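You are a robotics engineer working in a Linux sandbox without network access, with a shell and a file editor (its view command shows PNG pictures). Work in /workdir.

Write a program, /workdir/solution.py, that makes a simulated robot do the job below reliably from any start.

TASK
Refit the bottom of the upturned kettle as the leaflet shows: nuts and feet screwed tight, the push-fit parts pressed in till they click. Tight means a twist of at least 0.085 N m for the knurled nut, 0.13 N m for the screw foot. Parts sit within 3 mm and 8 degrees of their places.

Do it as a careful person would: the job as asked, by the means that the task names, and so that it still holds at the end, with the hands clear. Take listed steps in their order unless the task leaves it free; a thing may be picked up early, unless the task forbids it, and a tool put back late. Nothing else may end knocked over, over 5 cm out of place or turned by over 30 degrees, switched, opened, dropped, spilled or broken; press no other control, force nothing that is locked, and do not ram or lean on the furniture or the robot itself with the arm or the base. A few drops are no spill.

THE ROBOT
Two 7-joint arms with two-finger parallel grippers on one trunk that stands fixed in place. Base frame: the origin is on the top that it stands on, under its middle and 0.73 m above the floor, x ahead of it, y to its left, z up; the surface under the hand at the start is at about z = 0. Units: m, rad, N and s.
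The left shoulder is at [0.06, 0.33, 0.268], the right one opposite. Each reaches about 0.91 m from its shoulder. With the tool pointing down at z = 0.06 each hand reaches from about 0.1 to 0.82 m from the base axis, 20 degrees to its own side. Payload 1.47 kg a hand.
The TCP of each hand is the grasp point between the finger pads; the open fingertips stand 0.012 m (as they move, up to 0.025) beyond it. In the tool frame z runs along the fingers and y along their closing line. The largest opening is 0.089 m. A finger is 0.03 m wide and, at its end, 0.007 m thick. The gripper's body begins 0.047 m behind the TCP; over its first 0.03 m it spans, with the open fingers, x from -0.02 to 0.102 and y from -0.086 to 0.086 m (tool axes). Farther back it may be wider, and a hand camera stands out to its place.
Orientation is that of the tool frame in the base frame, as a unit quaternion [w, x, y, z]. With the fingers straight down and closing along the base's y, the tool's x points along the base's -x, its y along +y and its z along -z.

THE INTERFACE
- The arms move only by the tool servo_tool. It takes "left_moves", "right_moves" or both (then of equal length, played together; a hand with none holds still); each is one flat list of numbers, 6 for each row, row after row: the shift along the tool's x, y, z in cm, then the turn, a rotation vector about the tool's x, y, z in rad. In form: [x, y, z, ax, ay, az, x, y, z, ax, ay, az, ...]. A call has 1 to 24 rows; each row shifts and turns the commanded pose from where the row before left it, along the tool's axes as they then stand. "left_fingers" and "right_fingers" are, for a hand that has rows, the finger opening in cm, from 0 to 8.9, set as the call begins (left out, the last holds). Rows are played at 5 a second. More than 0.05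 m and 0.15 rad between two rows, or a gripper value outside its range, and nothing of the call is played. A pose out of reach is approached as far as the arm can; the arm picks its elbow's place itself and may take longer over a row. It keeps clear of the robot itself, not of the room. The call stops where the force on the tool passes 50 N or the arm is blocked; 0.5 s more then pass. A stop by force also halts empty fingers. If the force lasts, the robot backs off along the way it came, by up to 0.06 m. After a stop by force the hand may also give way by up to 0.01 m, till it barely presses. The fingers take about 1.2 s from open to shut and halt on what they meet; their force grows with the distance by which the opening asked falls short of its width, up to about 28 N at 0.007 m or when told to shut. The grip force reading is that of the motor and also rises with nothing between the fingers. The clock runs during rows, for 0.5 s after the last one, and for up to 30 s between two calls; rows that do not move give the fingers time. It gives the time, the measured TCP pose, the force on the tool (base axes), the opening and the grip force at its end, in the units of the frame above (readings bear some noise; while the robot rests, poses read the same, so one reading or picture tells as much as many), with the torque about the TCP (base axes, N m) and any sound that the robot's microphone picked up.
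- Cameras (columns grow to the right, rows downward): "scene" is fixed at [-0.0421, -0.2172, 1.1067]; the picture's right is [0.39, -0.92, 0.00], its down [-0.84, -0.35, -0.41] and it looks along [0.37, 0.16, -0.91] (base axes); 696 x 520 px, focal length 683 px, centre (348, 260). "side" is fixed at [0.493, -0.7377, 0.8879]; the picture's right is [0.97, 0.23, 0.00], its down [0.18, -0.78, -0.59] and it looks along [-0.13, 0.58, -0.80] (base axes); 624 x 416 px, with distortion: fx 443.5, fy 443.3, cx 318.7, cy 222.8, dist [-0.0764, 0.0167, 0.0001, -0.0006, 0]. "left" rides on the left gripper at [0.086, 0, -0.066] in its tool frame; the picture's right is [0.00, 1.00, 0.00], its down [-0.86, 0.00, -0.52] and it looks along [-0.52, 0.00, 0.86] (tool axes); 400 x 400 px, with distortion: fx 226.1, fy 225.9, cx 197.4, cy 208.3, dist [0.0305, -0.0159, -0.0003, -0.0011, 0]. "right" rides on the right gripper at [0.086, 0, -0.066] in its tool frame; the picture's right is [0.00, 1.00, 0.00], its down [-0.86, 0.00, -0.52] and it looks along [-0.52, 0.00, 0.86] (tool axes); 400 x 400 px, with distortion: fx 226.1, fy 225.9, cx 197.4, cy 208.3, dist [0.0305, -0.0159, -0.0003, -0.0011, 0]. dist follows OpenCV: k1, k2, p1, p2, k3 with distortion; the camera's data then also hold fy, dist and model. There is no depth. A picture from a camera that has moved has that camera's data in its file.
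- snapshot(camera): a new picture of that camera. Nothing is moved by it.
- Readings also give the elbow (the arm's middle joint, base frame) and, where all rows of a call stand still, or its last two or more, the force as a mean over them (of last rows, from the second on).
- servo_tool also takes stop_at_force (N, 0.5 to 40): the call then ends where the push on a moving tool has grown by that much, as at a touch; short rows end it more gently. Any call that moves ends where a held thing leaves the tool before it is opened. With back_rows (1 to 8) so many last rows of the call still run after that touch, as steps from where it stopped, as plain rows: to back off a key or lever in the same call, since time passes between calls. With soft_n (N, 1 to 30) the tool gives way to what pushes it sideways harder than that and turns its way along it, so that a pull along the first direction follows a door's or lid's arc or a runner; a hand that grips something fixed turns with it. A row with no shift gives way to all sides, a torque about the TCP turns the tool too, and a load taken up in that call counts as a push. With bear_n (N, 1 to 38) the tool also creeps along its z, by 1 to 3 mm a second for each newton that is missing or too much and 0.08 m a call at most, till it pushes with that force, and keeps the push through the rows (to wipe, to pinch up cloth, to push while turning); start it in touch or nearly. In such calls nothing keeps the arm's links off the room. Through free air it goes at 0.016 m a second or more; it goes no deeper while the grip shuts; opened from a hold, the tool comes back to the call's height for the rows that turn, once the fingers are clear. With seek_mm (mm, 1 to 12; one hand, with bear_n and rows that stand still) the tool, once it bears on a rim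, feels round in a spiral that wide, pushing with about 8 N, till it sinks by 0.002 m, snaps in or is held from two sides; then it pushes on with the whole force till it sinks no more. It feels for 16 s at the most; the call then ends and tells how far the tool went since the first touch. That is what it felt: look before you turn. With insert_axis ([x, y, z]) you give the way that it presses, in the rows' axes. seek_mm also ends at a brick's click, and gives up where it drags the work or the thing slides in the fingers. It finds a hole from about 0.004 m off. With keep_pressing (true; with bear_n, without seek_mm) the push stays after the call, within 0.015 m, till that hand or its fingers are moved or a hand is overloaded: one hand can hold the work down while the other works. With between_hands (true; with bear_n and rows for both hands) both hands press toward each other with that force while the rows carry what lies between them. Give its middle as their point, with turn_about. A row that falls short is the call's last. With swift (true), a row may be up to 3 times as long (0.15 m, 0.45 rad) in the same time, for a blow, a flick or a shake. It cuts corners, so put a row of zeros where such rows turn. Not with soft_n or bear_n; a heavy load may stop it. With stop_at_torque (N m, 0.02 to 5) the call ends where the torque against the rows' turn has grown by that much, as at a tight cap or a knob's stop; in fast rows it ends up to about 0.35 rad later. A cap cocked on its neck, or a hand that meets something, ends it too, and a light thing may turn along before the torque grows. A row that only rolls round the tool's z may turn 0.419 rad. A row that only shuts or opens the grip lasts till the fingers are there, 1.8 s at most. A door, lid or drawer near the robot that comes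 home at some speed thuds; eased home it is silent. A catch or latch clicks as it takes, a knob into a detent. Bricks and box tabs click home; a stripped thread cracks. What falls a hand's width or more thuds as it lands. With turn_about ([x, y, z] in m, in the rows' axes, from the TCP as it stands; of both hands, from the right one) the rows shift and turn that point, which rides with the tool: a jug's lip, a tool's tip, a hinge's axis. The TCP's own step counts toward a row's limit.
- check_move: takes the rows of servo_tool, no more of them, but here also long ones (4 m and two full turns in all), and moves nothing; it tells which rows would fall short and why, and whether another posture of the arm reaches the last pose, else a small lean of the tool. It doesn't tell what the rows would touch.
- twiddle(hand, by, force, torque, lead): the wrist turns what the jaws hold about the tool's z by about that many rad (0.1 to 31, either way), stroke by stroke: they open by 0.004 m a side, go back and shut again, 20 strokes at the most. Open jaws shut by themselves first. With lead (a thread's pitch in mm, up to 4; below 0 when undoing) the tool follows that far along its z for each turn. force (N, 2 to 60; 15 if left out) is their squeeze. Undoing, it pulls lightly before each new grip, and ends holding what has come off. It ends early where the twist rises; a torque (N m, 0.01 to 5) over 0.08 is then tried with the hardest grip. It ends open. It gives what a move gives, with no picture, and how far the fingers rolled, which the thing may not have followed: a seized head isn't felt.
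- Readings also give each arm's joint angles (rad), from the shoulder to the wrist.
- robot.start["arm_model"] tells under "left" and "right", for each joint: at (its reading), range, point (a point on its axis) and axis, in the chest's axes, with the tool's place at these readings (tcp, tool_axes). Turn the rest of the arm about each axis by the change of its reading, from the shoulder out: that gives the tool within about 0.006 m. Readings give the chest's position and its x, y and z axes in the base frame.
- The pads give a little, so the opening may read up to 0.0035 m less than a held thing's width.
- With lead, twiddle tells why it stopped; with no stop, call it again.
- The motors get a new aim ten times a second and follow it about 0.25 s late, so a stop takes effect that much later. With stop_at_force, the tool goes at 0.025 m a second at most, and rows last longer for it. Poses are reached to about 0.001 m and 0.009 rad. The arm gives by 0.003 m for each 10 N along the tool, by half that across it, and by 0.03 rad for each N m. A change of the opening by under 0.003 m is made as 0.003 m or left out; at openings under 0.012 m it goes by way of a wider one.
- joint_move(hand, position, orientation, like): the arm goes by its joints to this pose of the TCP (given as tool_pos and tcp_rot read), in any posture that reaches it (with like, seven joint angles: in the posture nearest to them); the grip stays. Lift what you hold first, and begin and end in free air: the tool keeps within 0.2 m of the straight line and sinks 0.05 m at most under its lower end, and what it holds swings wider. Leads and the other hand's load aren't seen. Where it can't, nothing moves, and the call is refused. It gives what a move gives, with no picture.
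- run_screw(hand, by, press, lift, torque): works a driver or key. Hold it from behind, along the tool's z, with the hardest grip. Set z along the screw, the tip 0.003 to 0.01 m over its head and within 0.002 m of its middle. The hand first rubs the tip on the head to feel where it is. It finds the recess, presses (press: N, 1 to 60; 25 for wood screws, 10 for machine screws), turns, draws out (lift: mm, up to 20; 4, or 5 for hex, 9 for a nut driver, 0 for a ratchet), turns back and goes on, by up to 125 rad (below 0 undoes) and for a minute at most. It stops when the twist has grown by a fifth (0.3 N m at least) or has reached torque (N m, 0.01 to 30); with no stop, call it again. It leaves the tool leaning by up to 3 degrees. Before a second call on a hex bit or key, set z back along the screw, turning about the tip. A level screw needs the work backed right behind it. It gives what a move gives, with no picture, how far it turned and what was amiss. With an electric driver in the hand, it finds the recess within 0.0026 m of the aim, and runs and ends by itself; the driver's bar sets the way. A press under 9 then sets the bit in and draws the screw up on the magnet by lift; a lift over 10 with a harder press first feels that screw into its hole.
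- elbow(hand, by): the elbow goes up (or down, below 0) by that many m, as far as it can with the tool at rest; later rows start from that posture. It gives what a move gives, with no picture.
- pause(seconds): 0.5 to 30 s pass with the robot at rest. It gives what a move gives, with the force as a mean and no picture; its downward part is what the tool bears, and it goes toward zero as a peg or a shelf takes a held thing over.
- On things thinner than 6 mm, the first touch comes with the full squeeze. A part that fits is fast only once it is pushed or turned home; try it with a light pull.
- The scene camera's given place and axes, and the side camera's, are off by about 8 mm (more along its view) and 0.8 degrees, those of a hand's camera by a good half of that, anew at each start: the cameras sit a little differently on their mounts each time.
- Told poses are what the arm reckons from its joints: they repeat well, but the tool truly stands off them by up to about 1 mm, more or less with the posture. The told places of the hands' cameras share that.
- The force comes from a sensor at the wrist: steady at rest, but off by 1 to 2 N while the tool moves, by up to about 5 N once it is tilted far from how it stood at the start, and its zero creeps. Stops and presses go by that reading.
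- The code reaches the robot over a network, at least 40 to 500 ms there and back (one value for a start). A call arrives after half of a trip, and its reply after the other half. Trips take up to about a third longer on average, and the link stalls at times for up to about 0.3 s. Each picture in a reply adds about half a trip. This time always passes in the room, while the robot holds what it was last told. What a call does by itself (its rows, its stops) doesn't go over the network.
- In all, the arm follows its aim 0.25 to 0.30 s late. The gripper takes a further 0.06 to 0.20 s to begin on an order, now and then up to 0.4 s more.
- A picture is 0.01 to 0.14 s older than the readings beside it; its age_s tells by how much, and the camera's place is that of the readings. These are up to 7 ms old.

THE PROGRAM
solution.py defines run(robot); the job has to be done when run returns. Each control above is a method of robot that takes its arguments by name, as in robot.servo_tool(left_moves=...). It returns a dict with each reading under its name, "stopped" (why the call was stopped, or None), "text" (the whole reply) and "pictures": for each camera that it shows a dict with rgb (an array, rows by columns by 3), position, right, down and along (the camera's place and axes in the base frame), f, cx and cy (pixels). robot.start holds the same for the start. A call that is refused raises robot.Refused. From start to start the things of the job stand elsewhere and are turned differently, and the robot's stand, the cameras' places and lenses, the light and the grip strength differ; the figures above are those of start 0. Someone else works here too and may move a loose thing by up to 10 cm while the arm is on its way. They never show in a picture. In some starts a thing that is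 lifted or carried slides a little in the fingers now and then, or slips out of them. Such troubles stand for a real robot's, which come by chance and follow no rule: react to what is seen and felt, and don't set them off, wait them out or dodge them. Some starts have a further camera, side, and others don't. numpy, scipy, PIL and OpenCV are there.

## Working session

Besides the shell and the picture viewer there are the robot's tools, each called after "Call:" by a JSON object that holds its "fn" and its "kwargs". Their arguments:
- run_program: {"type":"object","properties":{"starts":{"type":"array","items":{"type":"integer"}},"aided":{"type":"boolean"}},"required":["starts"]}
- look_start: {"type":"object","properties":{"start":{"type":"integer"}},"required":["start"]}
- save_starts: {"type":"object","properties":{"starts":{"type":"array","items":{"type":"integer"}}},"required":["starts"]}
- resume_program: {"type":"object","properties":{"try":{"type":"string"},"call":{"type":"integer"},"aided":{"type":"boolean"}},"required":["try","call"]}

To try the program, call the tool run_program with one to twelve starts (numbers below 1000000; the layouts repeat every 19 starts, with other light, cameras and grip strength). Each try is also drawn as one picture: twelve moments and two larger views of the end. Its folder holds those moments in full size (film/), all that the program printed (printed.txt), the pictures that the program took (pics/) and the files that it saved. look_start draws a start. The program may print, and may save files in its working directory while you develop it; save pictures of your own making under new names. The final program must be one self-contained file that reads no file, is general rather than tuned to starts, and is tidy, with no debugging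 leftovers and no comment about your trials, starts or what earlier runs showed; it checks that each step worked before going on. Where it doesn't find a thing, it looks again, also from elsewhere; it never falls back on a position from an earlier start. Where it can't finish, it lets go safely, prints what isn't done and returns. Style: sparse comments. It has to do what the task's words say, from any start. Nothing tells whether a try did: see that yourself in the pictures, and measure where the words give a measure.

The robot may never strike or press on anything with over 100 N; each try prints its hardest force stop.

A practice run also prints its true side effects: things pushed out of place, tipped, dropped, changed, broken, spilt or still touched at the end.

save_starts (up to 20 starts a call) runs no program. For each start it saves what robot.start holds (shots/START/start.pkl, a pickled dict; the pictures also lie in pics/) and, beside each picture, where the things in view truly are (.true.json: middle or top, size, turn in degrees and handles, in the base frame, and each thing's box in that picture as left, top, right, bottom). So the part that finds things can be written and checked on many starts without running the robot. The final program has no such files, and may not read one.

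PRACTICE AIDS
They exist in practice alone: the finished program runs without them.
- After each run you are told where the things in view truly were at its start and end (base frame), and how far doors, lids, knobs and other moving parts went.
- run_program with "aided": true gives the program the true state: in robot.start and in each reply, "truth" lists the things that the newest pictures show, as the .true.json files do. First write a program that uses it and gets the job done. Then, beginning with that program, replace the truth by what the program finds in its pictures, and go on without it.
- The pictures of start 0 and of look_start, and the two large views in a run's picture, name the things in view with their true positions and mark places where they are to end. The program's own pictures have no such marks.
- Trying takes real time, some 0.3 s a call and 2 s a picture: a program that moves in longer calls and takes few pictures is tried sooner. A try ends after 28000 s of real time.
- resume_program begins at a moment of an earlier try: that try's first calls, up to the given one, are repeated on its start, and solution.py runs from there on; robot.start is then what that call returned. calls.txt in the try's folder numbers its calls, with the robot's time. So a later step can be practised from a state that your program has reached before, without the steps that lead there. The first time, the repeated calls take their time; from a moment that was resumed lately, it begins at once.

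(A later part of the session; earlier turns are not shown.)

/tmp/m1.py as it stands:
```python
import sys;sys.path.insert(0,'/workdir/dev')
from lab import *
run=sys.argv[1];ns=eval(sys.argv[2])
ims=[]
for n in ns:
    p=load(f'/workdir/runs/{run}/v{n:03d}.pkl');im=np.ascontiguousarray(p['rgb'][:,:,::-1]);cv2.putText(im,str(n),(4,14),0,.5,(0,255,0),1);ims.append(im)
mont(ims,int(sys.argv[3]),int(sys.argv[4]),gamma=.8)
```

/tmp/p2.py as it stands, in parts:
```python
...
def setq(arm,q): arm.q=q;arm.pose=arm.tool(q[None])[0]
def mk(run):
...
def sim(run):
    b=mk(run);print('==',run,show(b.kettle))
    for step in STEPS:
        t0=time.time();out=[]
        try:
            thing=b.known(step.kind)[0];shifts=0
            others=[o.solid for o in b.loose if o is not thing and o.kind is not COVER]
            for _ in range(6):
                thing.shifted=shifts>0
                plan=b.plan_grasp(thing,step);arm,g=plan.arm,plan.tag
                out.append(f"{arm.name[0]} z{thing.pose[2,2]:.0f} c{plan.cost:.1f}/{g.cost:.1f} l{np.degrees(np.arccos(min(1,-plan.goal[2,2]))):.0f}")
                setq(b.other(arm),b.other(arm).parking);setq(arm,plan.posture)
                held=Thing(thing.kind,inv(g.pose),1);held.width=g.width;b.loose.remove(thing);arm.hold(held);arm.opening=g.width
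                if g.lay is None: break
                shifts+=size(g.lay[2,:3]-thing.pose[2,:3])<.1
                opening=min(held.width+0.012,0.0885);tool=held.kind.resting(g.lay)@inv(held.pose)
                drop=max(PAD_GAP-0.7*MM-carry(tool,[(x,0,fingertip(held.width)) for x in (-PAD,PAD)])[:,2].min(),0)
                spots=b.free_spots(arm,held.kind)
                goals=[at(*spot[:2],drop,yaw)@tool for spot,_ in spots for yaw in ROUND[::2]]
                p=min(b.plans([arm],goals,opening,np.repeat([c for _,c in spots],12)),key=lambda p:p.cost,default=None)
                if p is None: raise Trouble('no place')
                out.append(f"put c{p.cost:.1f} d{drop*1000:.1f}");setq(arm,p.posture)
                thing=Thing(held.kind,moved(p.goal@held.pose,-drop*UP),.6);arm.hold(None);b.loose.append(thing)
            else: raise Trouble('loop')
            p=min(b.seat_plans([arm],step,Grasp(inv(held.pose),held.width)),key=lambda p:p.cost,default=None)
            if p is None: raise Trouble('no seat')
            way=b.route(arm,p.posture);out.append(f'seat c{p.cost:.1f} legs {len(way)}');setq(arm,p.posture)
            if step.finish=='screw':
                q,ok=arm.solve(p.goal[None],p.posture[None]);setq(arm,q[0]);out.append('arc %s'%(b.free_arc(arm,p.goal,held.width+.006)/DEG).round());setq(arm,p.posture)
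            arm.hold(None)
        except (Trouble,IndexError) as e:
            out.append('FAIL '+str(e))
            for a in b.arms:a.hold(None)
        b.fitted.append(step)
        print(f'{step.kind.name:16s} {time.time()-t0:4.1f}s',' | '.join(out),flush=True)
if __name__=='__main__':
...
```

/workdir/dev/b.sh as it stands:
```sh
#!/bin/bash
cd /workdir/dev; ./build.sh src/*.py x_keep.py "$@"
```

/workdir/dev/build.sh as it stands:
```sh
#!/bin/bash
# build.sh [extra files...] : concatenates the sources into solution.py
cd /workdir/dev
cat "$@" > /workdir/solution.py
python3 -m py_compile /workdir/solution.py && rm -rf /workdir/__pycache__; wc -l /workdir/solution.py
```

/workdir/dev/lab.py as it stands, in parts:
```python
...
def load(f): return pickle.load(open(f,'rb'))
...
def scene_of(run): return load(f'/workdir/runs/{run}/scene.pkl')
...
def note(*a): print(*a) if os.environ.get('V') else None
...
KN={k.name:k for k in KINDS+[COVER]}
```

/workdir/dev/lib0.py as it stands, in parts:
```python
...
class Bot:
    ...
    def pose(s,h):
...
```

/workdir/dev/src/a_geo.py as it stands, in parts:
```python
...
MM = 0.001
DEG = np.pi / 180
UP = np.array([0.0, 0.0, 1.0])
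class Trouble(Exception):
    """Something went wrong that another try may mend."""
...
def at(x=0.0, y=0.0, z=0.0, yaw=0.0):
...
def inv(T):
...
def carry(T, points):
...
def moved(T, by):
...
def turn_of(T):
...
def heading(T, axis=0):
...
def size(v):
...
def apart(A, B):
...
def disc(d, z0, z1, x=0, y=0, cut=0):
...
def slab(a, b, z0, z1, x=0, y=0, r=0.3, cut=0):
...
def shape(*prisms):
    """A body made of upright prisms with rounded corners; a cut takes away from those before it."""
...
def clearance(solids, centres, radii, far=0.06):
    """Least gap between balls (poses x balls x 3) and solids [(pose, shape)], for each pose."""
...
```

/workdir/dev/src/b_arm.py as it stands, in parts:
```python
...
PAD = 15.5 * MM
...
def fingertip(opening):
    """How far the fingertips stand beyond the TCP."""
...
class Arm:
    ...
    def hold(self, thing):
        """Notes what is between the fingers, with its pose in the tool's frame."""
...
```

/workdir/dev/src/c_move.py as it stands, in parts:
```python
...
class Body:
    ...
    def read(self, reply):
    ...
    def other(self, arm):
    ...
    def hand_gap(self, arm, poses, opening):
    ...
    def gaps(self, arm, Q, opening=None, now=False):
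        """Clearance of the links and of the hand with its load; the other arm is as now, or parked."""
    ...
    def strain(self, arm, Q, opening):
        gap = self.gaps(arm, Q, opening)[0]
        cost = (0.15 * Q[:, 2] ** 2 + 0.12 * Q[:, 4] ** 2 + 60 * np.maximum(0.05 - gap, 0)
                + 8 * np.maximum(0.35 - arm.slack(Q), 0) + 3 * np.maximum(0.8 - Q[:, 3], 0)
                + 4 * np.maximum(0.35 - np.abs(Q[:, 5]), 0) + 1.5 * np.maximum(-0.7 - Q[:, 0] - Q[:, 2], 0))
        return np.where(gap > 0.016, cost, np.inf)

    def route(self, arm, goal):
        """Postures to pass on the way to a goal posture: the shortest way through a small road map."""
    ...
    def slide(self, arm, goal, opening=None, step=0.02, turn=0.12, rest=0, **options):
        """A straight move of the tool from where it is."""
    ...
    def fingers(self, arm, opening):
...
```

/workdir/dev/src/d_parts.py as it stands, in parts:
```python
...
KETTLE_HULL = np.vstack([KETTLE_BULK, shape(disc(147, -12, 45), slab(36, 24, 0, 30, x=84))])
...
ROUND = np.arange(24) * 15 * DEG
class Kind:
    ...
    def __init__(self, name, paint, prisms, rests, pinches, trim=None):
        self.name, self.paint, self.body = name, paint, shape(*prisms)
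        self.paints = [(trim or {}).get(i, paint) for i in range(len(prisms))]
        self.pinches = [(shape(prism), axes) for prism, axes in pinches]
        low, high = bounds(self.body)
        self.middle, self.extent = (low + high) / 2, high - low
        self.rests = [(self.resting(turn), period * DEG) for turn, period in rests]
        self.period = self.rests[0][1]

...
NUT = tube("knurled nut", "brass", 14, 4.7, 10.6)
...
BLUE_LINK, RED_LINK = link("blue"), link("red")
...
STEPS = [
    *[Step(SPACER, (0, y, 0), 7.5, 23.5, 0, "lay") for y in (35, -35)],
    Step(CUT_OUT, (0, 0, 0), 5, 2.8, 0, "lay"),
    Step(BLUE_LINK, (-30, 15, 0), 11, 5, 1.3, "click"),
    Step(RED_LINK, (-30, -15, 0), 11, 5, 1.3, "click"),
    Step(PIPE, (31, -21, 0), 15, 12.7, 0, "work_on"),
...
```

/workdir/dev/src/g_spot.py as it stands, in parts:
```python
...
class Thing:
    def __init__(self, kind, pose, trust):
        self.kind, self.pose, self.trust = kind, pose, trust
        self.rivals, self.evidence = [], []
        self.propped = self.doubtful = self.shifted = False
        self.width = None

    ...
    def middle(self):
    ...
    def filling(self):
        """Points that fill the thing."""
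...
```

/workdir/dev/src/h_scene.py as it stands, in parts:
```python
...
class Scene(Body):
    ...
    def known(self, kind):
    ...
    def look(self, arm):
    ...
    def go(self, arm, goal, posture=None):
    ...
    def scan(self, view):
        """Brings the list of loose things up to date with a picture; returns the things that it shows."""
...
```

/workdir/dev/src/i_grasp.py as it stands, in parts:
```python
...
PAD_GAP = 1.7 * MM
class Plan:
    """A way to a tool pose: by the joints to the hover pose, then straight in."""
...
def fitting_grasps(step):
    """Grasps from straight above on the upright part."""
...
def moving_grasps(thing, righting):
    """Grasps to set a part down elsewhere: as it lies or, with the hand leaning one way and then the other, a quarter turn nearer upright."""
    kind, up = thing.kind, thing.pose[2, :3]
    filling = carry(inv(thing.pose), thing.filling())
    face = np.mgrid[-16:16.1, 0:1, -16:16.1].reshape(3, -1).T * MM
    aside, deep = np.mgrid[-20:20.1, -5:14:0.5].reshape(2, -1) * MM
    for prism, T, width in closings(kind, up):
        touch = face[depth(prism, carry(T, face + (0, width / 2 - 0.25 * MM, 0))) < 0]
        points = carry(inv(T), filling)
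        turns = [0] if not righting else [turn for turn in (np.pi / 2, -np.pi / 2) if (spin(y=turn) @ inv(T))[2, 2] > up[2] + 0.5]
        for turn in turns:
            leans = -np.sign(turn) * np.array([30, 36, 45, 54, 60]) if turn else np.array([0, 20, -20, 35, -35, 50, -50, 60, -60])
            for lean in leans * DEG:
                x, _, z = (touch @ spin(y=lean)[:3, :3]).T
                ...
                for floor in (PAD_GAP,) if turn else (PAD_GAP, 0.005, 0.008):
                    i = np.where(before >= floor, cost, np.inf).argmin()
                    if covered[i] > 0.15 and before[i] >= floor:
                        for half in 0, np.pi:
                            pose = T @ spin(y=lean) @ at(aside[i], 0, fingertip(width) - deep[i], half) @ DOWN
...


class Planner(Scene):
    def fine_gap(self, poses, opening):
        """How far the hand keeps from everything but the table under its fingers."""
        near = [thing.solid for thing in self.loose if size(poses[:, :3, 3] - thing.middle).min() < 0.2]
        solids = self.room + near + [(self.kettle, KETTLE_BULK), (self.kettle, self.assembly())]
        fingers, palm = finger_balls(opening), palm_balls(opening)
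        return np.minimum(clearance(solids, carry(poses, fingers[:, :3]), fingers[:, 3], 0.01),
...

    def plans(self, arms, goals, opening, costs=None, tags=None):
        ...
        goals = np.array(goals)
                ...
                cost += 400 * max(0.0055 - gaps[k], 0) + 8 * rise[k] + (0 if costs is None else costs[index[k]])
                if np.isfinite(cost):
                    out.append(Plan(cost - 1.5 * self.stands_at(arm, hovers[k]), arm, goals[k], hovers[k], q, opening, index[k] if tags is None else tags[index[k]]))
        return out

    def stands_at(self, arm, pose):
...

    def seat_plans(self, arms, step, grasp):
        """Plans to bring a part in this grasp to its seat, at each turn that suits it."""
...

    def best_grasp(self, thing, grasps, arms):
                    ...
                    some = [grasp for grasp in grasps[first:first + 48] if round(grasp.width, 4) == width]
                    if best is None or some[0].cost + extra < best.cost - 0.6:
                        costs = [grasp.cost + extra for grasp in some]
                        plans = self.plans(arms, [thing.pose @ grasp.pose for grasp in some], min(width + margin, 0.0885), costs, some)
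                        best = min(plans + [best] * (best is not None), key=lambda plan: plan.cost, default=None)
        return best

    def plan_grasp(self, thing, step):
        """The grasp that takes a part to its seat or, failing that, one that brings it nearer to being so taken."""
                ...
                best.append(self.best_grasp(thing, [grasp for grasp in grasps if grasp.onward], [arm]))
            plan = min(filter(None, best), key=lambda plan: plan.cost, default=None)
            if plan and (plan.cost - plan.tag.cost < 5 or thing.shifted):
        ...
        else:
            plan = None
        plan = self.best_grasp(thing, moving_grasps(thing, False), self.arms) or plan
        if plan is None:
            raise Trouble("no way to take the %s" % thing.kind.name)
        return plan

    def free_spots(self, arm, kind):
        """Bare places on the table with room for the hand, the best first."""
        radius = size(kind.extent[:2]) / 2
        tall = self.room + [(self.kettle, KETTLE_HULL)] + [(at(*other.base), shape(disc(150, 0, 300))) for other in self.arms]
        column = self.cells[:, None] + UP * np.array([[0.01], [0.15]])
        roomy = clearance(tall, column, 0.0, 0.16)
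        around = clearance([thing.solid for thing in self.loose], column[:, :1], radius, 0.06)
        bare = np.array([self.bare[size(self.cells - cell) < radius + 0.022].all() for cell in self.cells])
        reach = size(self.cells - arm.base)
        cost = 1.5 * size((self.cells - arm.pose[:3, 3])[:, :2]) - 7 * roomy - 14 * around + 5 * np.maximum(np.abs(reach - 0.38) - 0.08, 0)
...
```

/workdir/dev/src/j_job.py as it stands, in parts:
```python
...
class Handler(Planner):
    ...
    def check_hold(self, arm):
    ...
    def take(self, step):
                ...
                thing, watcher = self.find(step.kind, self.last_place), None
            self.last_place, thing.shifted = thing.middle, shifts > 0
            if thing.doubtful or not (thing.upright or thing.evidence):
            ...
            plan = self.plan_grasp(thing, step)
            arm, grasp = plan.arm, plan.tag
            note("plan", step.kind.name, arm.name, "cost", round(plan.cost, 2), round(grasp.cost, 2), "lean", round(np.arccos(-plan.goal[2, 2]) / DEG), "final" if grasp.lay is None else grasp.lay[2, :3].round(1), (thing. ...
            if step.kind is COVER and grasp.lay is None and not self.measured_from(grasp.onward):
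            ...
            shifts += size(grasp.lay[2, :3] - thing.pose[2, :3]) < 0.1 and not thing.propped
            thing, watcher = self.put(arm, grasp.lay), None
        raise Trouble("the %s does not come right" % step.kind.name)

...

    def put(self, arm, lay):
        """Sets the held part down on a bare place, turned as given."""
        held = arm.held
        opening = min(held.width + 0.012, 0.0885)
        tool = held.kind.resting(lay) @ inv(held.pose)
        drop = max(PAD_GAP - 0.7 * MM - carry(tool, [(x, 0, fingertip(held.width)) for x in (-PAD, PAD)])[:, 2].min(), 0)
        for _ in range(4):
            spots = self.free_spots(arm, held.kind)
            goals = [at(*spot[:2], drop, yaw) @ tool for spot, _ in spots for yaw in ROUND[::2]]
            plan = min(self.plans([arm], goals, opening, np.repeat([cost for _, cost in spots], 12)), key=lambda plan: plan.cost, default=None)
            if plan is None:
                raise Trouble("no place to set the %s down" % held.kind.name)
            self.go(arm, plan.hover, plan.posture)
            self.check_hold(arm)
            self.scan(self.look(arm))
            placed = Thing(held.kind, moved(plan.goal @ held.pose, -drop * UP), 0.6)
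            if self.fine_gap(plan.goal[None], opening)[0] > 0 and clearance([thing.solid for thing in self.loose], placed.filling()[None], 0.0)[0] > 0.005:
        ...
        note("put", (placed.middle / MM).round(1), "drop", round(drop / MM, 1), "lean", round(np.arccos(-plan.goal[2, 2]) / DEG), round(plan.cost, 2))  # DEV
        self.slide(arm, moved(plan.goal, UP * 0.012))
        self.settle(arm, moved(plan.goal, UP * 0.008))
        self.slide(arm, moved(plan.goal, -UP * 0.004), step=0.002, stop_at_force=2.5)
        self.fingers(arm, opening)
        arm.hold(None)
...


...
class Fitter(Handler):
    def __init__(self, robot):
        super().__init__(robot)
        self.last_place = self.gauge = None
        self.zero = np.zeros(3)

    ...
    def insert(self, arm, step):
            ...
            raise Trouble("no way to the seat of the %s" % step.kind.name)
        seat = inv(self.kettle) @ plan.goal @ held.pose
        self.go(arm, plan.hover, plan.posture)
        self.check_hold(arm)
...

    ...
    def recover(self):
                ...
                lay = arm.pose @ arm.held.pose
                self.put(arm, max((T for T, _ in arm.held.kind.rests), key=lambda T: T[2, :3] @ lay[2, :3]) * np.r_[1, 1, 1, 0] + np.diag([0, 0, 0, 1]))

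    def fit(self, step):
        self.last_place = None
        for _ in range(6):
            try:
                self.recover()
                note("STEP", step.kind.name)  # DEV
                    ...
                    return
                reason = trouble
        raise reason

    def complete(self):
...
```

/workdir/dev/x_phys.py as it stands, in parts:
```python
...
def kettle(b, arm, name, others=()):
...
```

```bash
cd /workdir; python - <<'E'
p='dev/src/i_grasp.py';s=open(p).read()
s=s.replace('''                    i = np.where(before >= floor, cost, np.inf).argmin()
                    if covered[i] > 0.15 and before[i] >= floor:
''','''                    allowed = (before >= floor) & (covered > 0.13)
                    i = np.where(allowed, cost, np.inf).argmin()
                    if allowed[i]:
''')
s+='''
    def plan_put(self, arm, lay):
        """Where to set the held part down, so that it can be taken well from there. The plan's tag is the part as it will lie."""
        held = arm.held
        resting = held.kind.resting(lay)
        tool = resting @ inv(held.pose)
        drop = max(PAD_GAP - 0.7 * MM - carry(tool, [(x, 0, fingertip(held.width)) for x in (-PAD, PAD)])[:, 2].min(), 0)
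        spots = self.free_spots(arm, held.kind)
        places = np.array([at(*spot[:2], 0, yaw) for spot, _ in spots for yaw in ROUND[::2]])
        costs = np.repeat([cost for _, cost in spots], 12)
        if resting[2, 2] < 0.97:
            onward, load, arm.load = np.full(len(places), 12.0), arm.load, arm.load[:0]
            grasps = sorted(moving_grasps(Thing(held.kind, resting, 1), True), key=lambda grasp: grasp.cost)
            for grasp in grasps[:3] if len(grasps) < 20 else []:
                for plan in self.plans([arm], places @ resting @ grasp.pose, min(grasp.width + 0.012, 0.0885)):
                    onward[plan.tag] = min(onward[plan.tag], plan.cost + grasp.cost - grasps[0].cost)
            costs, arm.load = costs + onward, load
        things = [Thing(held.kind, place @ resting, 0.6) for place in places]
        plans = self.plans([arm], moved(places @ tool, drop * UP), min(held.width + 0.012, 0.0885), costs, things)
        if not plans:
            raise Trouble("no place to set the %s down" % held.kind.name)
        return min(plans, key=lambda plan: plan.cost)
'''
open(p,'w').write(s)
p='dev/src/j_job.py';s=open(p).read()
old=s[s.index("        held = arm.held\n        opening = min(held.width + 0.012, 0.0885)"):s.index("        self.slide(arm, moved(plan.goal, UP * 0.012))")]
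new='''        for _ in range(4):
            plan = self.plan_put(arm, lay)
            self.go(arm, plan.hover, plan.posture)
            self.check_hold(arm)
            self.scan(self.look(arm))
            placed = plan.tag
            if self.fine_gap(plan.goal[None], plan.opening)[0] > 0 and clearance([thing.solid for thing in self.loose], placed.filling()[None], 0.0)[0] > 0.005:
                break
        note("put", (placed.middle / MM).round(1), "drop", round((plan.goal @ arm.held.pose - placed.pose)[2, 3] / MM, 1), "lean", round(np.arccos(-plan.goal[2, 2]) / DEG), round(plan.cost, 2))  # DEV
'''
s=s.replace(old,new).replace('''stop_at_force=2.5)
        self.fingers(arm, opening)''','''stop_at_force=2.5)
        self.fingers(arm, plan.opening)''')
open(p,'w').write(s)
p='/tmp/p2.py';s=open(p).read()
old=s[s.index("                opening=min(held.width"):s.index("            else: raise Trouble('loop')")]
s=s.replace(old,'''                p=b.plan_put(arm,g.lay);thing=p.tag
                out.append(f"put c{p.cost:.1f} d{(p.goal@held.pose-thing.pose)[2,3]*1000:.1f}");setq(arm,p.posture)
                arm.hold(None);b.loose.append(thing)
''')
s=s.replace("        print(f'{step.kind.name:16s}","        if len(out)>3 or 'FAIL' in str(out) or 'legs 0' in str(out) or plan.cost>5.5 or (step.kind is NUT and 0): print(f'{step.kind.name:16s}")
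open(p,'w').write(s)
E
(python /tmp/p2.py 0 2 > /tmp/o0.txt 2>&1 & python /tmp/p2.py 1 2 > /tmp/o1.txt 2>&1; wait); cat /tmp/o0.txt /tmp/o1.txt
```

```text
== 032_start3 [454.33 -70.01 154.7 ] yaw -90.61
blue link         0.2s FAIL no way to take the blue link
red link          1.1s l z0 c3.8/3.4 l30 | put c-0.2 d0.0 | l z1 c2.5/1.9 l0 | seat c2.1 legs 2
pilot light       3.2s l z0 c1.3/0.7 l0 | put c0.7 d0.0 | l z0 c3.9/3.0 l54 | put c-1.4 d0.0 | l z1 c1.1/0.5 l0 | seat c0.8 legs 2
knurled nut       2.8s r z1 c1.9/1.3 l20 | put c-1.0 d0.0 | l z1 c2.3/1.6 l0 | seat c1.6 legs 2 | arc [-65.   5.]
switch arm        4.1s r z0 c1.4/0.9 l0 | put c0.8 d0.0 | r z0 c5.4/3.4 l60 | put c-1.1 d0.0 | r z1 c2.3/1.6 l0 | seat c1.7 legs 2
screw foot        1.3s l z1 c4.9/1.5 l0 | seat c1.6 legs 0 | arc [-210.  110.]
== 032_start5 [455.07 -20.28 154.7 ] yaw -90.70
blue link         1.3s r z0 c4.5/3.4 l30 | put c0.3 d0.0 | r z1 c2.5/0.6 l0 | seat c0.6 legs 2
red link          1.1s l z0 c5.3/3.4 l30 | put c0.2 d0.0 | l z1 c2.5/1.9 l0 | seat c2.0 legs 2
knurled nut       2.9s l z0 c1.2/0.7 l0 | put c0.6 d-0.0 | l z0 c7.4/6.6 l54 | put c-1.3 d8.7 | l z1 c2.1/1.5 l0 | seat c1.6 legs 2 | arc [-65.   5.]
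switch arm        1.6s l z0 c6.3/5.1 l54 | put c-1.1 d0.0 | l z1 c2.2/1.6 l0 | seat c1.7 legs 2
== 032_start8 [342.99 -17.58 154.7 ] yaw -135.00
ceramic spacer    2.4s r z1 c2.0/1.4 l35 | put c-0.8 d0.0 | r z1 c1.2/0.6 l0 | seat c0.6 legs 2
blue link         3.4s l z0 c1.8/0.8 l0 | put c0.5 d-0.0 | l z0 c3.9/3.1 l54 | put c-1.3 d0.0 | l z1 c1.1/0.6 l0 | seat c0.6 legs 2
red link          0.2s FAIL no way to take the red link
pilot light       3.5s l z0 c1.2/0.7 l0 | put c0.6 d0.0 | l z0 c3.9/3.0 l54 | put c-1.3 d0.0 | l z1 c1.1/0.6 l0 | seat c0.6 legs 2
knurled nut       2.0s r z1 c1.9/1.3 l20 | put c-1.0 d0.0 | r z1 c2.0/1.5 l0 | seat c1.5 legs 2 | arc [-65.   5.]
coupler seal      1.7s r z1 c3.2/2.0 l50 | put c-1.2 d-0.0 | r z1 c2.5/1.8 l0 | seat c1.8 legs 2
switch arm        2.1s l z0 c5.4/3.4 l60 | put c-0.9 d0.0 | l z1 c2.2/1.6 l0 | seat c1.6 legs 2
screw foot        3.7s l z1 c2.1/1.3 l20 | put c-0.6 d0.0 | l z1 c3.5/1.5 l0 | seat c1.5 legs 2 | arc [-125.  195.]
screw foot        4.7s l z1 c2.3/1.5 l35 | put c-0.7 d0.0 | l z1 c2.7/1.5 l0 | seat c1.5 legs 2 | arc [-150.  170.]
vent cap          2.2s r z1 c1.6/0.9 l20 | put c-1.0 d0.0 | r z1 c2.2/1.7 l0 | seat c1.7 legs 2
== 032_start12 [455.5  -71.02 154.7 ] yaw -90.87
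red link          1.2s l z0 c4.6/3.4 l30 | put c0.3 d0.0 | l z1 c2.6/2.0 l0 | seat c2.0 legs 2
pilot light       4.6s r z0 c1.7/1.1 l20 | put c1.2 d-0.0 | r z0 c3.8/3.0 l54 | put c-1.4 d0.0 | r z1 c1.0/0.5 l0 | seat c0.6 legs 2
knurled nut       2.5s r z1 c2.1/1.6 l35 | put c-1.1 d0.0 | r z1 c2.1/1.5 l0 | seat c1.5 legs 2 | arc [-5. 65.]
switch arm        1.8s r z0 c6.6/5.1 l54 | put c-0.8 d0.0 | r z1 c2.2/1.6 l0 | seat c1.6 legs 2
== 032_start15 [455.96 -70.16 154.7 ] yaw -89.88
blue link         4.3s l z0 c1.3/0.8 l0 | put c-0.8 d-0.0 | l z0 c3.1/2.6 l30 | put c-0.2 d0.0 | l z1 c1.2/0.6 l0 | seat c0.6 legs 2
red link          1.2s l z0 c3.9/3.4 l30 | put c0.1 d0.0 | r z1 c2.6/2.0 l0 | seat c2.0 legs 2
pilot light       4.1s l z0 c1.8/1.1 l20 | put c0.7 d-0.0 | l z0 c3.9/3.0 l54 | put c-1.2 d0.0 | l z1 c1.0/0.5 l0 | seat c0.6 legs 2
knurled nut       2.3s r z1 c1.9/1.3 l20 | put c-0.8 d0.0 | r z1 c2.0/1.5 l0 | seat c1.5 legs 2 | arc [-5. 65.]
switch arm        4.5s r z0 c1.6/0.9 l0 | put c0.8 d0.0 | r z0 c5.5/3.4 l60 | put c-1.2 d0.0 | r z1 c2.2/1.6 l0 | seat c1.6 legs 2
== 032_start17 [ 404.82 -120.51  154.7 ] yaw -89.89
blue link         1.1s l z0 c3.2/2.6 l30 | put c0.2 d0.0 | r z1 c1.7/0.6 l0 | seat c0.7 legs 2
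red link          1.4s r z0 c7.6/3.1 l36 | put c-0.4 d0.0 | r z1 c2.7/2.0 l0 | seat c2.0 legs 2
pilot light       3.9s l z0 c3.7/1.1 l20 | put c1.3 d-0.0 | l z0 c3.8/3.0 l54 | put c-1.3 d0.0 | l z1 c1.1/0.5 l0 | seat c0.7 legs 2
switch arm        3.8s l z0 c1.5/0.9 l0 | put c1.0 d0.0 | l z0 c5.4/3.4 l60 | put c-1.3 d0.0 | r z1 c2.3/1.7 l0 | seat c1.7 legs 2
switch paddle     2.6s l z1 c3.8/1.5 l20 | put c-0.9 d-0.0 | l z1 c2.3/1.8 l0 | seat c1.9 legs 2
== 032_start4 [405.52 -20.71 154.7 ] yaw -90.11
ceramic spacer    2.4s r z1 c1.8/1.2 l20 | put c-1.0 d0.0 | r z1 c1.1/0.6 l0 | seat c0.6 legs 2
blue link         1.4s l z0 c7.2/3.9 l36 | put c-0.5 d0.0 | l z1 c1.4/0.5 l0 | seat c0.7 legs 2
red link          3.4s l z0 c1.5/0.8 l0 | put c-0.4 d-0.0 | l z0 c3.7/3.1 l54 | put c-1.3 d0.0 | l z1 c2.5/1.9 l0 | seat c2.0 legs 2
pilot light       3.5s r z0 c1.3/0.7 l0 | put c1.7 d-0.0 | l z0 c4.4/3.0 l54 | put c-0.9 d0.0 | l z1 c1.3/0.5 l0 | seat c0.7 legs 2
knurled nut       0.6s l z1 c3.5/1.4 l0 | seat c1.5 legs 0 | arc [-5. 65.]
switch arm        4.4s r z0 c1.4/0.9 l0 | put c0.6 d0.0 | r z0 c5.3/3.4 l60 | put c-1.3 d0.0 | r z1 c2.1/1.6 l0 | seat c1.6 legs 2
== 032_start7 [ 404.76 -119.88  154.7 ] yaw -90.27
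blue link         1.6s l z0 c5.5/3.1 l54 | put c-0.5 d0.0 | r z1 c1.3/0.6 l0 | seat c0.6 legs 2
red link          1.1s r z0 c3.9/3.4 l30 | put c0.5 d0.0 | r z1 c2.8/2.0 l0 | seat c2.0 legs 2
steam pipe        2.9s r z1 c1.6/1.1 l20 | put c-1.0 d0.0 | r z1 c1.0/0.5 l0 | seat c0.6 legs 2
pilot light       1.3s r z0 c10.5/7.9 l30 | put c0.1 d1.9 | r z1 c1.3/0.6 l0 | seat c0.6 legs 2
knurled nut       1.7s r z0 c8.3/6.2 l60 | put c-1.1 d6.1 | r z1 c2.1/1.6 l0 | seat c1.5 legs 2 | arc [-20.  50.]
switch arm        5.7s l z0 c2.2/1.3 l20 | put c1.3 d0.0 | l z0 c5.4/3.4 l60 | put c-1.3 d0.0 | l z1 c2.2/1.6 l0 | seat c1.7 legs 2
vent cap          1.6s l z1 c3.9/1.7 l0 | seat c1.7 legs 0
== 032_start10 [454.62  29.99 154.7 ] yaw -90.67
blue link         1.3s l z0 c3.2/2.6 l30 | put c-0.2 d0.0 | l z1 c1.1/0.5 l0 | seat c0.6 legs 2
red link          1.3s l z0 c6.0/3.9 l36 | put c-0.8 d0.0 | l z1 c2.5/2.0 l0 | seat c2.0 legs 2
pilot light       3.7s l z0 c3.6/2.0 l50 | put c3.0 d0.0 | l z0 c5.2/3.0 l54 | put c-1.2 d0.0 | l z1 c1.0/0.5 l0 | seat c0.6 legs 2
switch arm        3.4s r z0 c1.5/0.9 l0 | put c1.5 d0.0 | r z0 c5.5/3.4 l60 | put c-1.2 d0.0 | r z1 c2.1/1.6 l0 | seat c1.6 legs 2
== 032_start14 [404.98 -70.44 154.7 ] yaw -89.93
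blue link        12.7s r z0 c4.2/3.4 l30 | put c0.8 d0.0 | r z1 c1.3/1.4 l50 | put c-1.6 d0.0 | r z1 c1.2/1.4 l50 | put c-1.6 d0.0 | r z1 c1.2/1.4 l50 | put c-1.6 d0.0 | r z1 c1.2/1.4 l50 | put c-1.6 d0.0 | r z1 c1.2/1.4 l50 | put c-1.6 d0.0 | FAIL loop
red link          4.0s l z0 c1.5/0.8 l0 | put c-0.1 d-0.0 | l z0 c3.8/3.1 l54 | put c-1.3 d0.0 | l z1 c2.4/1.9 l0 | seat c2.0 legs 2
pilot light       4.4s r z0 c2.0/1.1 l20 | put c1.1 d-0.0 | r z0 c3.8/3.0 l54 | put c-1.3 d0.0 | r z1 c1.1/0.6 l0 | seat c0.6 legs 2
switch arm        4.2s r z0 c1.4/0.9 l0 | put c0.8 d0.0 | r z0 c5.5/3.4 l60 | put c-1.4 d0.0 | r z1 c2.1/1.6 l0 | seat c1.6 legs 2
screw foot        7.0s l z1 c2.9/1.3 l20 | put c-1.0 d0.0 | l z1 c1.9/1.4 l0 | seat c1.5 legs 2 | arc [-145.  175.]
screw foot        2.6s l z1 c2.0/1.3 l20 | put c-1.0 d0.0 | l z1 c1.9/1.5 l0 | seat c1.5 legs 2 | arc [-150.  170.]
== 032_start16 [455.09 -69.85 154.7 ] yaw -89.92
red link          1.4s l z0 c5.9/3.4 l30 | put c0.7 d0.0 | r z1 c2.6/2.0 l0 | seat c2.0 legs 2
pilot light       2.0s r z0 c4.7/2.6 l60 | put c-1.2 d0.0 | r z1 c1.0/0.5 l0 | seat c0.6 legs 2
switch arm        4.6s l z0 c2.0/0.9 l0 | put c0.9 d0.0 | l z0 c5.4/3.4 l60 | put c-1.3 d0.0 | l z1 c2.2/1.6 l0 | seat c1.7 legs 2
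== 032_start18 [355.42 -70.67 154.7 ] yaw -90.46
ceramic spacer    2.1s l z1 c2.1/1.4 l35 | put c-0.8 d0.0 | l z1 c1.1/0.6 l0 | seat c0.6 legs 2
red link          1.0s l z0 c3.9/3.4 l30 | put c0.4 d0.0 | l z1 c3.9/2.0 l0 | seat c2.0 legs 2
pilot light       3.0s r z0 c1.6/0.7 l0 | put c1.0 d-0.0 | r z0 c3.9/3.0 l54 | put c-1.1 d0.0 | r z1 c1.2/0.6 l0 | seat c0.6 legs 2
switch arm        4.6s l z0 c1.9/1.3 l20 | put c1.6 d0.0 | l z0 c5.5/3.4 l60 | put c-1.3 d0.0 | l z1 c2.4/1.6 l0 | seat c1.7 legs 2
vent cap         25.1s l z1 c2.7/0.9 l20 | put c-0.8 d0.0 | l z1 c-0.1/0.9 l20 | put c-2.6 d0.0 | l z1 c-0.1/0.9 l20 | put c-2.6 d0.0 | l z1 c-0.1/0.9 l20 | put c-2.6 d0.0 | l z1 c-0.1/0.9 l20 | put c-2.6 d0.0 | l z1 c-0.1/0.9 l20 | put c-2.6 d0.0 | FAIL loop
```

```bash
cd /workdir; python - <<'E'
p='dev/src/i_grasp.py';s=open(p).read()
old=s[s.index("    def plan_grasp(self"):s.index("            plan = min(filter(None, best)")]
new='''    def seating_grasps(self, arm, step):
        """The grasps with which an arm can bring the step's part to its seat."""
        if self.seating.get(arm, (None,))[0] is not step:
            grasps, onward, load, arm.load = list(fitting_grasps(step)), {}, arm.load, arm.load[:0]
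            for grasp in grasps:
                key = round((heading(grasp.pose) + 1e-3) % step.kind.period, 2) if step.kind.period else 0
                if key not in onward:
                    onward[key] = min(self.seat_plans([arm], step, grasp), key=lambda plan: plan.cost, default=None)
                grasp.onward = onward[key]
                grasp.cost = grasp.onward.cost if grasp.onward else np.inf
            self.seating[arm], arm.load = (step, [grasp for grasp in grasps if grasp.onward]), load
        return self.seating[arm][1]

    def plan_grasp(self, thing, step):
        """The grasp that takes a part to its seat or, failing that, one that brings it nearer to being so taken."""
        if thing.upright and not thing.propped:
            best = [self.best_grasp(thing, self.seating_grasps(arm, step), [arm]) for arm in self.arms]
'''
s=s.replace(old,new)
s=s.replace('''class Planner(Scene):
''','''class Planner(Scene):
    def __init__(self, robot):
        super().__init__(robot)
        self.seating = {}

''')
old=s[s.index("    def free_spots(self"):]
new='''    def free_spots(self, arms, kind):
        """Bare places on the table with room for the hand, the best first."""
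        radius = size(kind.extent[:2]) / 2
        tall = self.room + [(self.kettle, KETTLE_HULL)] + [(at(*arm.base), shape(disc(150, 0, 300))) for arm in self.arms]
        column = self.cells[:, None] + UP * np.array([[0.01], [0.15]])
        roomy = clearance(tall, column, 0.0, 0.16)
        around = clearance([thing.solid for thing in self.loose], column[:, :1], radius, 0.06)
        bare = np.array([self.bare[size(self.cells - cell) < radius + 0.022].all() for cell in self.cells])
        cost = 1.5 * size((self.cells - arms[0].pose[:3, 3])[:, :2]) - 7 * roomy - 14 * around
        cost += sum(5 * np.maximum(np.abs(size(self.cells - arm.base) - 0.38) - 0.08, 0) for arm in arms)
        cost += 3 * ~bare + 9 * (around < 0.02) + 9 * (roomy < 0.05 + radius)
        spots = []
        for _ in range(6):
            spots.append((self.cells[cost.argmin()], cost.min()))
            cost = cost + 9 * (size(self.cells - spots[-1][0]) < 0.07)
        return spots

    def onward_costs(self, step, places, resting):
        """What it costs to take a part again from each place."""
        if resting[2, 2] > 0.97:
            options = [(arm, grasp) for arm in self.arms for grasp in self.seating_grasps(arm, step)[:4 if step.kind.period else 1]]
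        else:
            grasps = sorted(moving_grasps(Thing(step.kind, resting, 1), True), key=lambda grasp: grasp.cost)
            options = [(arm, grasp) for arm in self.arms for grasp in grasps[:3]]
        costs, loads = np.full(len(places), 15.0), [arm.load for arm in self.arms]
        for arm, grasp in options:
            arm.load = arm.load[:0]
            for plan in self.plans([arm], places @ resting @ grasp.pose, min(grasp.width + 0.012, 0.0885)):
                costs[plan.tag] = min(costs[plan.tag], plan.cost + grasp.cost)
        self.arms[0].load, self.arms[1].load = loads
        return costs if step.kind.period or abs(resting[2, 2]) < 0.97 else np.repeat(costs.reshape(-1, 12).min(1), 12)

    def plan_put(self, arm, step, lay):
        """Where to set the held part down, so that it can be taken well from there. The plan's tag is the part as it will lie."""
        held = arm.held
        resting = held.kind.resting(lay)
        tool = resting @ inv(held.pose)
        drop = max(PAD_GAP - 0.7 * MM - carry(tool, [(x, 0, fingertip(held.width)) for x in (-PAD, PAD)])[:, 2].min(), 0)
        spots = self.free_spots([arm] if self.seating_grasps(arm, step) else [arm, self.other(arm)], held.kind)
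        places = np.array([at(*spot[:2], 0, yaw) for spot, _ in spots for yaw in ROUND[::2]])
        costs = np.repeat([cost for _, cost in spots], 12) + self.onward_costs(step, places, resting)
        things = [Thing(held.kind, place @ resting, 0.6) for place in places]
        plans = self.plans([arm], moved(places @ tool, drop * UP), min(held.width + 0.012, 0.0885), costs, things)
        if not plans:
            raise Trouble("no place to set the %s down" % held.kind.name)
        return self.cheapest(plans)
'''
s=s.replace(old,new)
s=s.replace('''out.append(Plan(cost - 1.5 * self.stands_at(arm, hovers[k]), arm,''','''out.append(Plan(cost, arm,''')
s=s.replace('''    def seat_plans(self''','''    def cheapest(self, plans):
        """The best plan; one whose hover pose the hand already has counts for more."""
        return min(filter(None, plans), key=lambda plan: plan.cost - 1.5 * self.stands_at(plan.arm, plan.hover), default=None)

    def seat_plans(self''')
s=s.replace("best = min(plans + [best] * (best is not None), key=lambda plan: plan.cost, default=None)","best = self.cheapest(plans + [best])")
s=s.replace("plan = min(filter(None, best), key=lambda plan: plan.cost, default=None)","plan = self.cheapest(best)")
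s=s.replace("some[0].cost + extra < best.cost - 0.6:","some[0].cost + extra < best.cost + 1:")
open(p,'w').write(s)
p='dev/src/j_job.py';s=open(p).read()
s=s.replace("self.put(arm, grasp.lay), None","self.put(arm, step, grasp.lay), None").replace("def put(self, arm, lay):","def put(self, arm, step, lay):").replace("self.plan_put(arm, lay)","self.plan_put(arm, step, lay)")
s=s.replace('''self.put(arm, max((T for T, _ in arm.held.kind.rests)''','''self.put(arm, next(step for step in STEPS if step not in self.fitted), max((T for T, _ in arm.held.kind.rests)''')
open(p,'w').write(s)
p='/tmp/p2.py';s=open(p).read()
s=s.replace("b.plan_put(arm,g.lay)","b.plan_put(arm,step,g.lay)")
s=s.replace("way=b.route(arm,p.posture);","way=b.route(arm,p.posture)\n            if not len(way): pickle.dump((arm.name,arm.q,p.posture,arm.load,arm.opening,[(t.kind.name,t.pose) for t in b.loose]),open(f'/tmp/route_{run}.pkl','wb'))\n            ")
s=s.replace("if len(out)>3 or","if len(out)>5 or max(float(o.split('c')[1].split()[0].split('/')[0]) for o in out if ' c' in o or [out.append(' c0')]==1)>9 or" if 0 else "if len(out)>6 or time.time()-t0>9 or")
s=s.replace(" or plan.cost>5.5","")
open(p,'w').write(s)
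E
(python /tmp/p2.py 0 2 > /tmp/o0.txt 2>&1 & python /tmp/p2.py 1 2 > /tmp/o1.txt 2>&1; wait); cat /tmp/o0.txt /tmp/o1.txt
```

```text
== 032_start3 [454.33 -70.01 154.7 ] yaw -90.61
blue link         0.2s FAIL no way to take the blue link
screw foot        1.3s l z1 c4.9/1.5 l0 | seat c1.6 legs 0 | arc [-210.  110.]
== 032_start5 [455.07 -20.28 154.7 ] yaw -90.70
knurled nut       4.1s l z0 c1.2/0.7 l0 | put c6.8 d-0.0 | l z0 c7.4/6.6 l54 | put c0.8 d8.7 | l z1 c2.1/1.5 l0 | seat c1.6 legs 2 | arc [-65.   5.]
== 032_start8 [342.99 -17.58 154.7 ] yaw -135.00
red link          0.2s FAIL no way to take the red link
screw foot        9.1s l z1 c2.1/1.3 l20 | put c1.6 d0.0 | l z1 c1.9/1.4 l0 | seat c1.5 legs 2 | arc [-105.  215.]
== 032_start12 [455.5  -71.02 154.7 ] yaw -90.87
== 032_start15 [455.96 -70.16 154.7 ] yaw -89.88
== 032_start17 [ 404.82 -120.51  154.7 ] yaw -89.89
== 032_start4 [405.52 -20.71 154.7 ] yaw -90.11
knurled nut       0.8s l z1 c3.5/1.4 l0 | seat c1.5 legs 0 | arc [-5. 65.]
== 032_start7 [ 404.76 -119.88  154.7 ] yaw -90.27
steam pipe        9.0s r z1 c1.7/1.1 l20 | put c-0.1 d0.0 | r z1 c0.9/0.4 l0 | seat c0.6 legs 2
vent cap          1.7s l z1 c3.9/1.7 l0 | seat c1.7 legs 0
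== 032_start10 [454.62  29.99 154.7 ] yaw -90.67
== 032_start14 [404.98 -70.44 154.7 ] yaw -89.93
screw foot       11.5s l z1 c2.9/1.3 l20 | put c1.0 d0.0 | l z1 c2.0/1.5 l0 | seat c1.5 legs 2 | arc [-145.  175.]
== 032_start16 [455.09 -69.85 154.7 ] yaw -89.92
== 032_start18 [355.42 -70.67 154.7 ] yaw -90.46
vent cap         14.5s l z1 c2.7/0.9 l20 | put c1.6 d0.0 | l z1 c2.2/1.7 l0 | seat c1.7 legs 2
```

```bash
cd /workdir; cat > /tmp/p3.py <<'E'
import sys;sys.path.insert(0,'/tmp')
from p2 import *
np.set_printoptions(precision=3,suppress=True,linewidth=150)
for run in ('032_start3','032_start4','032_start7'):
    b=mk(run);n,q,g,ld,op,L=load(f'/tmp/route_{run}.pkl');b.loose=[Thing(KN[k],T,.5) for k,T in L]
    a=b.arms[n=='right'];setq(a,q);a.load=ld;a.opening=op
    print(run,n,q,g,a.pose[:3,3],np.array(b.gaps(a,np.array([q,g]),now=True)),[len(b.route(a,g)) for _ in range(6)])
b=mk('032_start8');t=b.known(RED_LINK)[0];print(t.pose,b.kettle[:3,3],[ (o.kind.name,o.middle.round(3)) for o in b.loose if size(o.middle-t.middle)<.15])
print([q for q in scene_of('032_start8')['things'] if 'red' in q['name']]);print(carry(inv(b.kettle),t.middle))
E
python /tmp/p3.py
```

```text
032_start3 left [ 1.089  1.334  1.1    0.643 -1.053  1.495 -0.964] [ 0.709  0.148  0.     1.747  0.     1.247 -0.872] [ 0.186 -0.374  0.079] [[0.019 0.06 ]
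 [0.014 0.037]] [0, 0, 0, 0, 0, 0]
032_start4 left [ 0.958 -0.058  0.     2.594  0.     0.605  1.481] [0.745 0.145 0.    1.8   0.    1.197 1.266] [0.273 0.027 0.079] [[0.037 0.06 ]
 [0.014 0.02 ]] [3, 3, 3, 3, 0, 3]
032_start7 left [ 1.084  1.144  0.7    0.844 -0.65   1.323  0.556] [ 0.99   0.352  0.     1.471 -0.     1.319  0.724] [ 0.195 -0.361  0.082] [[0.026 0.06 ]
 [0.013 0.033]] [0, 0, 0, 0, 0, 0]
[[ 0.826 -0.     0.563  0.489]
 [ 0.563  0.    -0.826 -0.113]
 [ 0.     1.     0.     0.006]
 [ 0.     0.     0.     1.   ]] [ 0.343 -0.018  0.155] [('ceramic spacer', array([ 0.374, -0.191,  0.008])), ('thermal cut-out', array([ 0.518, -0.182,  0.007])), ('red link', array([ 0.496, -0.123,  0.006])), ('knurled nut', array([ 0.459, -0.069,  0.006]))]
[{'name': 'red link', 'centre': [0.496, -0.123, 0.006], 'size': [0.014, 0.012, 0.023], 'yaw': 31.0, 'tilt': 90, 'foot_top_z': [0.0, 0.012]}]
[-0.034  0.182 -0.149]
```

```bash
cd /workdir; cat > /tmp/p3.py <<'E'
import sys;sys.path.insert(0,'/tmp')
from p2 import *
np.set_printoptions(precision=3,suppress=True,linewidth=150)
b=mk('032_start8');t=b.known(RED_LINK)[0]
print(carry(inv(b.leaflet),t.middle))
gs=list(moving_grasps(t,False));P=np.array([t.pose@g.pose for g in gs]);print(len(gs))
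gap=b.fine_gap(P,.026);print(np.sort(gap)[::-1][:20])
for g,T,d in zip(gs,P,gap):
    if d>0: print(T[:3,2],T[:3,0],d.round(4),[round(float(b.hand_gap(b.arms[0],moved(T,UP*h)[None],.026)[0]),3) for h in (.05,.08,.12,.17)])
E
python /tmp/p3.py;  python /tmp/m1.py 032_start8 "range(9,21)" 4 300
```

```text
[ 0.014 -0.271  0.006]
30
[ 0.002  0.001 -0.004 -0.005 -0.005 -0.006 -0.007 -0.007 -0.007 -0.007 -0.008 -0.008 -0.008 -0.008 -0.008 -0.009 -0.009 -0.01  -0.01  -0.01 ]
[ 0.193 -0.283 -0.94 ] [ 0.529 -0.776  0.342] 0.0022 [0.017, 0.022, 0.032, 0.06]
[ 0.193 -0.283 -0.94 ] [ 0.529 -0.776  0.342] 0.0014 [0.02, 0.024, 0.036, 0.06]
```

View /workdir/shots/8/pics/000_scene.png

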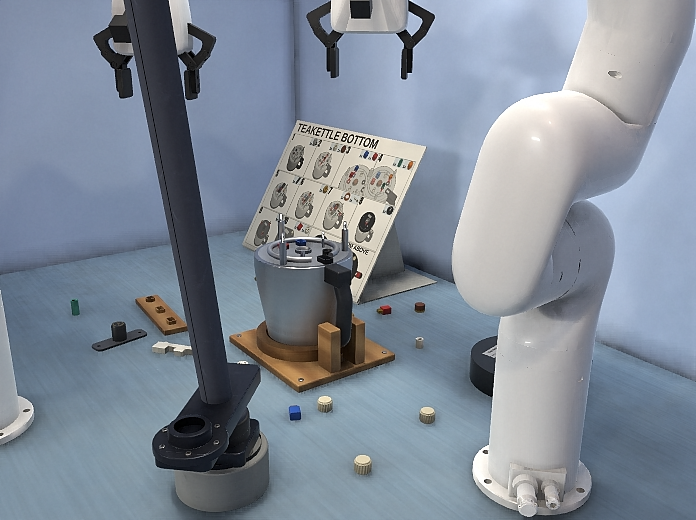

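```bash
cd /workdir; python - <<'E'
p='dev/src/d_parts.py';s=open(p).read()
s=s.replace('''        self.rests = [(self.resting''','''        if max(self.extent) < 0.027:
            self.pinches.append((shape(slab(8, 6, 0, high[2] / MM)), "z"))
        self.rests = [(self.resting''')
open(p,'w').write(s)
p='dev/src/i_grasp.py';s=open(p).read()
old=s[s.index("        if thing.upright and not thing.propped:"):s.index("    def free_spots")]
new='''        plan = None
        if not thing.propped:
            righting = [] if thing.upright else list(moving_grasps(thing, True))
            choices = [self.seating_grasps(arm, step) if thing.upright else righting for arm in self.arms]
            plan = self.cheapest([self.best_grasp(thing, grasps, [arm]) for arm, grasps in zip(self.arms, choices)])
        excess = plan.cost - min(grasp.cost for grasps in choices for grasp in grasps) if plan else np.inf
        if excess > 2.5 + 3 * thing.shifts:
            shift = self.best_grasp(thing, moving_grasps(thing, False), self.arms)
            if shift and shift.cost + 0.5 < excess:
                return shift
        if plan is None:
            raise Trouble("no way to take the %s" % thing.kind.name)
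        return plan

'''
s=s.replace(old,new)
s=s.replace('''        self.seating = {}
''','''        self.seating = {}
        self.tried = []
''')
s=s.replace('''                if np.isfinite(cost):
                    out.append(Plan(''','''                cost += sum(3 for old in self.tried if old.arm is arm and apart(old.goal, goals[k]) < 0.025 and size(turn_of(inv(old.goal) @ goals[k])) < 0.5)
                if np.isfinite(cost):
                    out.append(Plan(''')
open(p,'w').write(s)
p='dev/src/g_spot.py';s=open(p).read()
s=s.replace('''self.propped = self.doubtful = self.shifted = False
''','''self.propped = self.doubtful = False
        self.shifts = 0
''')
open(p,'w').write(s)
p='dev/src/j_job.py';s=open(p).read()
s=s.replace("self.last_place, thing.shifted = thing.middle, shifts > 0","self.last_place, thing.shifts = thing.middle, shifts")
s=s.replace('''            arm, grasp = plan.arm, plan.tag
            note("plan"''','''            arm, grasp, self.plan = plan.arm, plan.tag, plan
            note("plan"''')
s=s.replace('''        seat = inv(self.kettle) @ plan.goal @ held.pose
''','''        seat, self.plan = inv(self.kettle) @ plan.goal @ held.pose, plan
''')
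s=s.replace('''            plan = self.plan_put(arm, step, lay)
''','''            plan = self.plan = self.plan_put(arm, step, lay)
''')
s=s.replace('''        self.last_place = None
        for _ in range(6):
            try:
''','''        self.last_place, self.tried = None, []
        for _ in range(6):
            try:
                self.plan = None
''')
s=s.replace('''                reason = trouble
''','''                reason = trouble
                self.tried += [self.plan] * (self.plan is not None)
''')
s=s.replace("self.last_place = self.gauge = None","self.last_place = self.gauge = self.plan = None")
open(p,'w').write(s)
p='/tmp/p2.py';s=open(p).read()
s=s.replace("thing.shifted=shifts>0","thing.shifts=shifts").replace("time.time()-t0>9","time.time()-t0>12")
open(p,'w').write(s)
E
(python /tmp/p2.py 0 2 > /tmp/o0.txt 2>&1 & python /tmp/p2.py 1 2 > /tmp/o1.txt 2>&1; wait); cat /tmp/o0.txt /tmp/o1.txt; dev/b.sh
```

```text
== 032_start3 [454.33 -70.01 154.7 ] yaw -90.61
blue link         0.2s FAIL no way to take the blue link
== 032_start5 [455.07 -20.28 154.7 ] yaw -90.70
knurled nut       4.7s l z0 c1.2/0.7 l0 | put c6.8 d-0.0 | l z0 c7.4/6.6 l54 | put c0.8 d8.7 | l z1 c2.1/1.5 l0 | seat c1.6 legs 2 | arc [-65.   5.]
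== 032_start8 [342.99 -17.58 154.7 ] yaw -135.00
== 032_start12 [455.5  -71.02 154.7 ] yaw -90.87
== 032_start15 [455.96 -70.16 154.7 ] yaw -89.88
== 032_start17 [ 404.82 -120.51  154.7 ] yaw -89.89
== 032_start4 [405.52 -20.71 154.7 ] yaw -90.11
knurled nut       0.9s l z1 c3.5/1.4 l0 | seat c1.5 legs 0 | arc [-5. 65.]
== 032_start7 [ 404.76 -119.88  154.7 ] yaw -90.27
vent cap          1.8s l z1 c3.9/1.7 l0 | seat c1.7 legs 0
== 032_start10 [454.62  29.99 154.7 ] yaw -90.67
== 032_start14 [404.98 -70.44 154.7 ] yaw -89.93
screw foot       12.8s l z1 c2.9/1.3 l20 | put c1.0 d0.0 | l z1 c2.0/1.5 l0 | seat c1.5 legs 2 | arc [-145.  175.]
== 032_start16 [455.09 -69.85 154.7 ] yaw -89.92
== 032_start18 [355.42 -70.67 154.7 ] yaw -90.46
vent cap         15.8s l z1 c2.7/0.9 l20 | put c1.6 d0.0 | l z1 c2.2/1.7 l0 | seat c1.7 legs 2
2110 /workdir/solution.py
```

```bash
cd /workdir; python - <<'E'
p='dev/src/c_move.py';s=open(p).read()
s=s.replace("+ 1.5 * np.maximum(-0.7 - Q[:, 0] - Q[:, 2], 0))","+ 2.5 * np.maximum(np.abs(Q[:, 0] + Q[:, 2] - 0.25) - 1, 0))")
open(p,'w').write(s)
E
dev/b.sh
```

```text
2110 /workdir/solution.py
```

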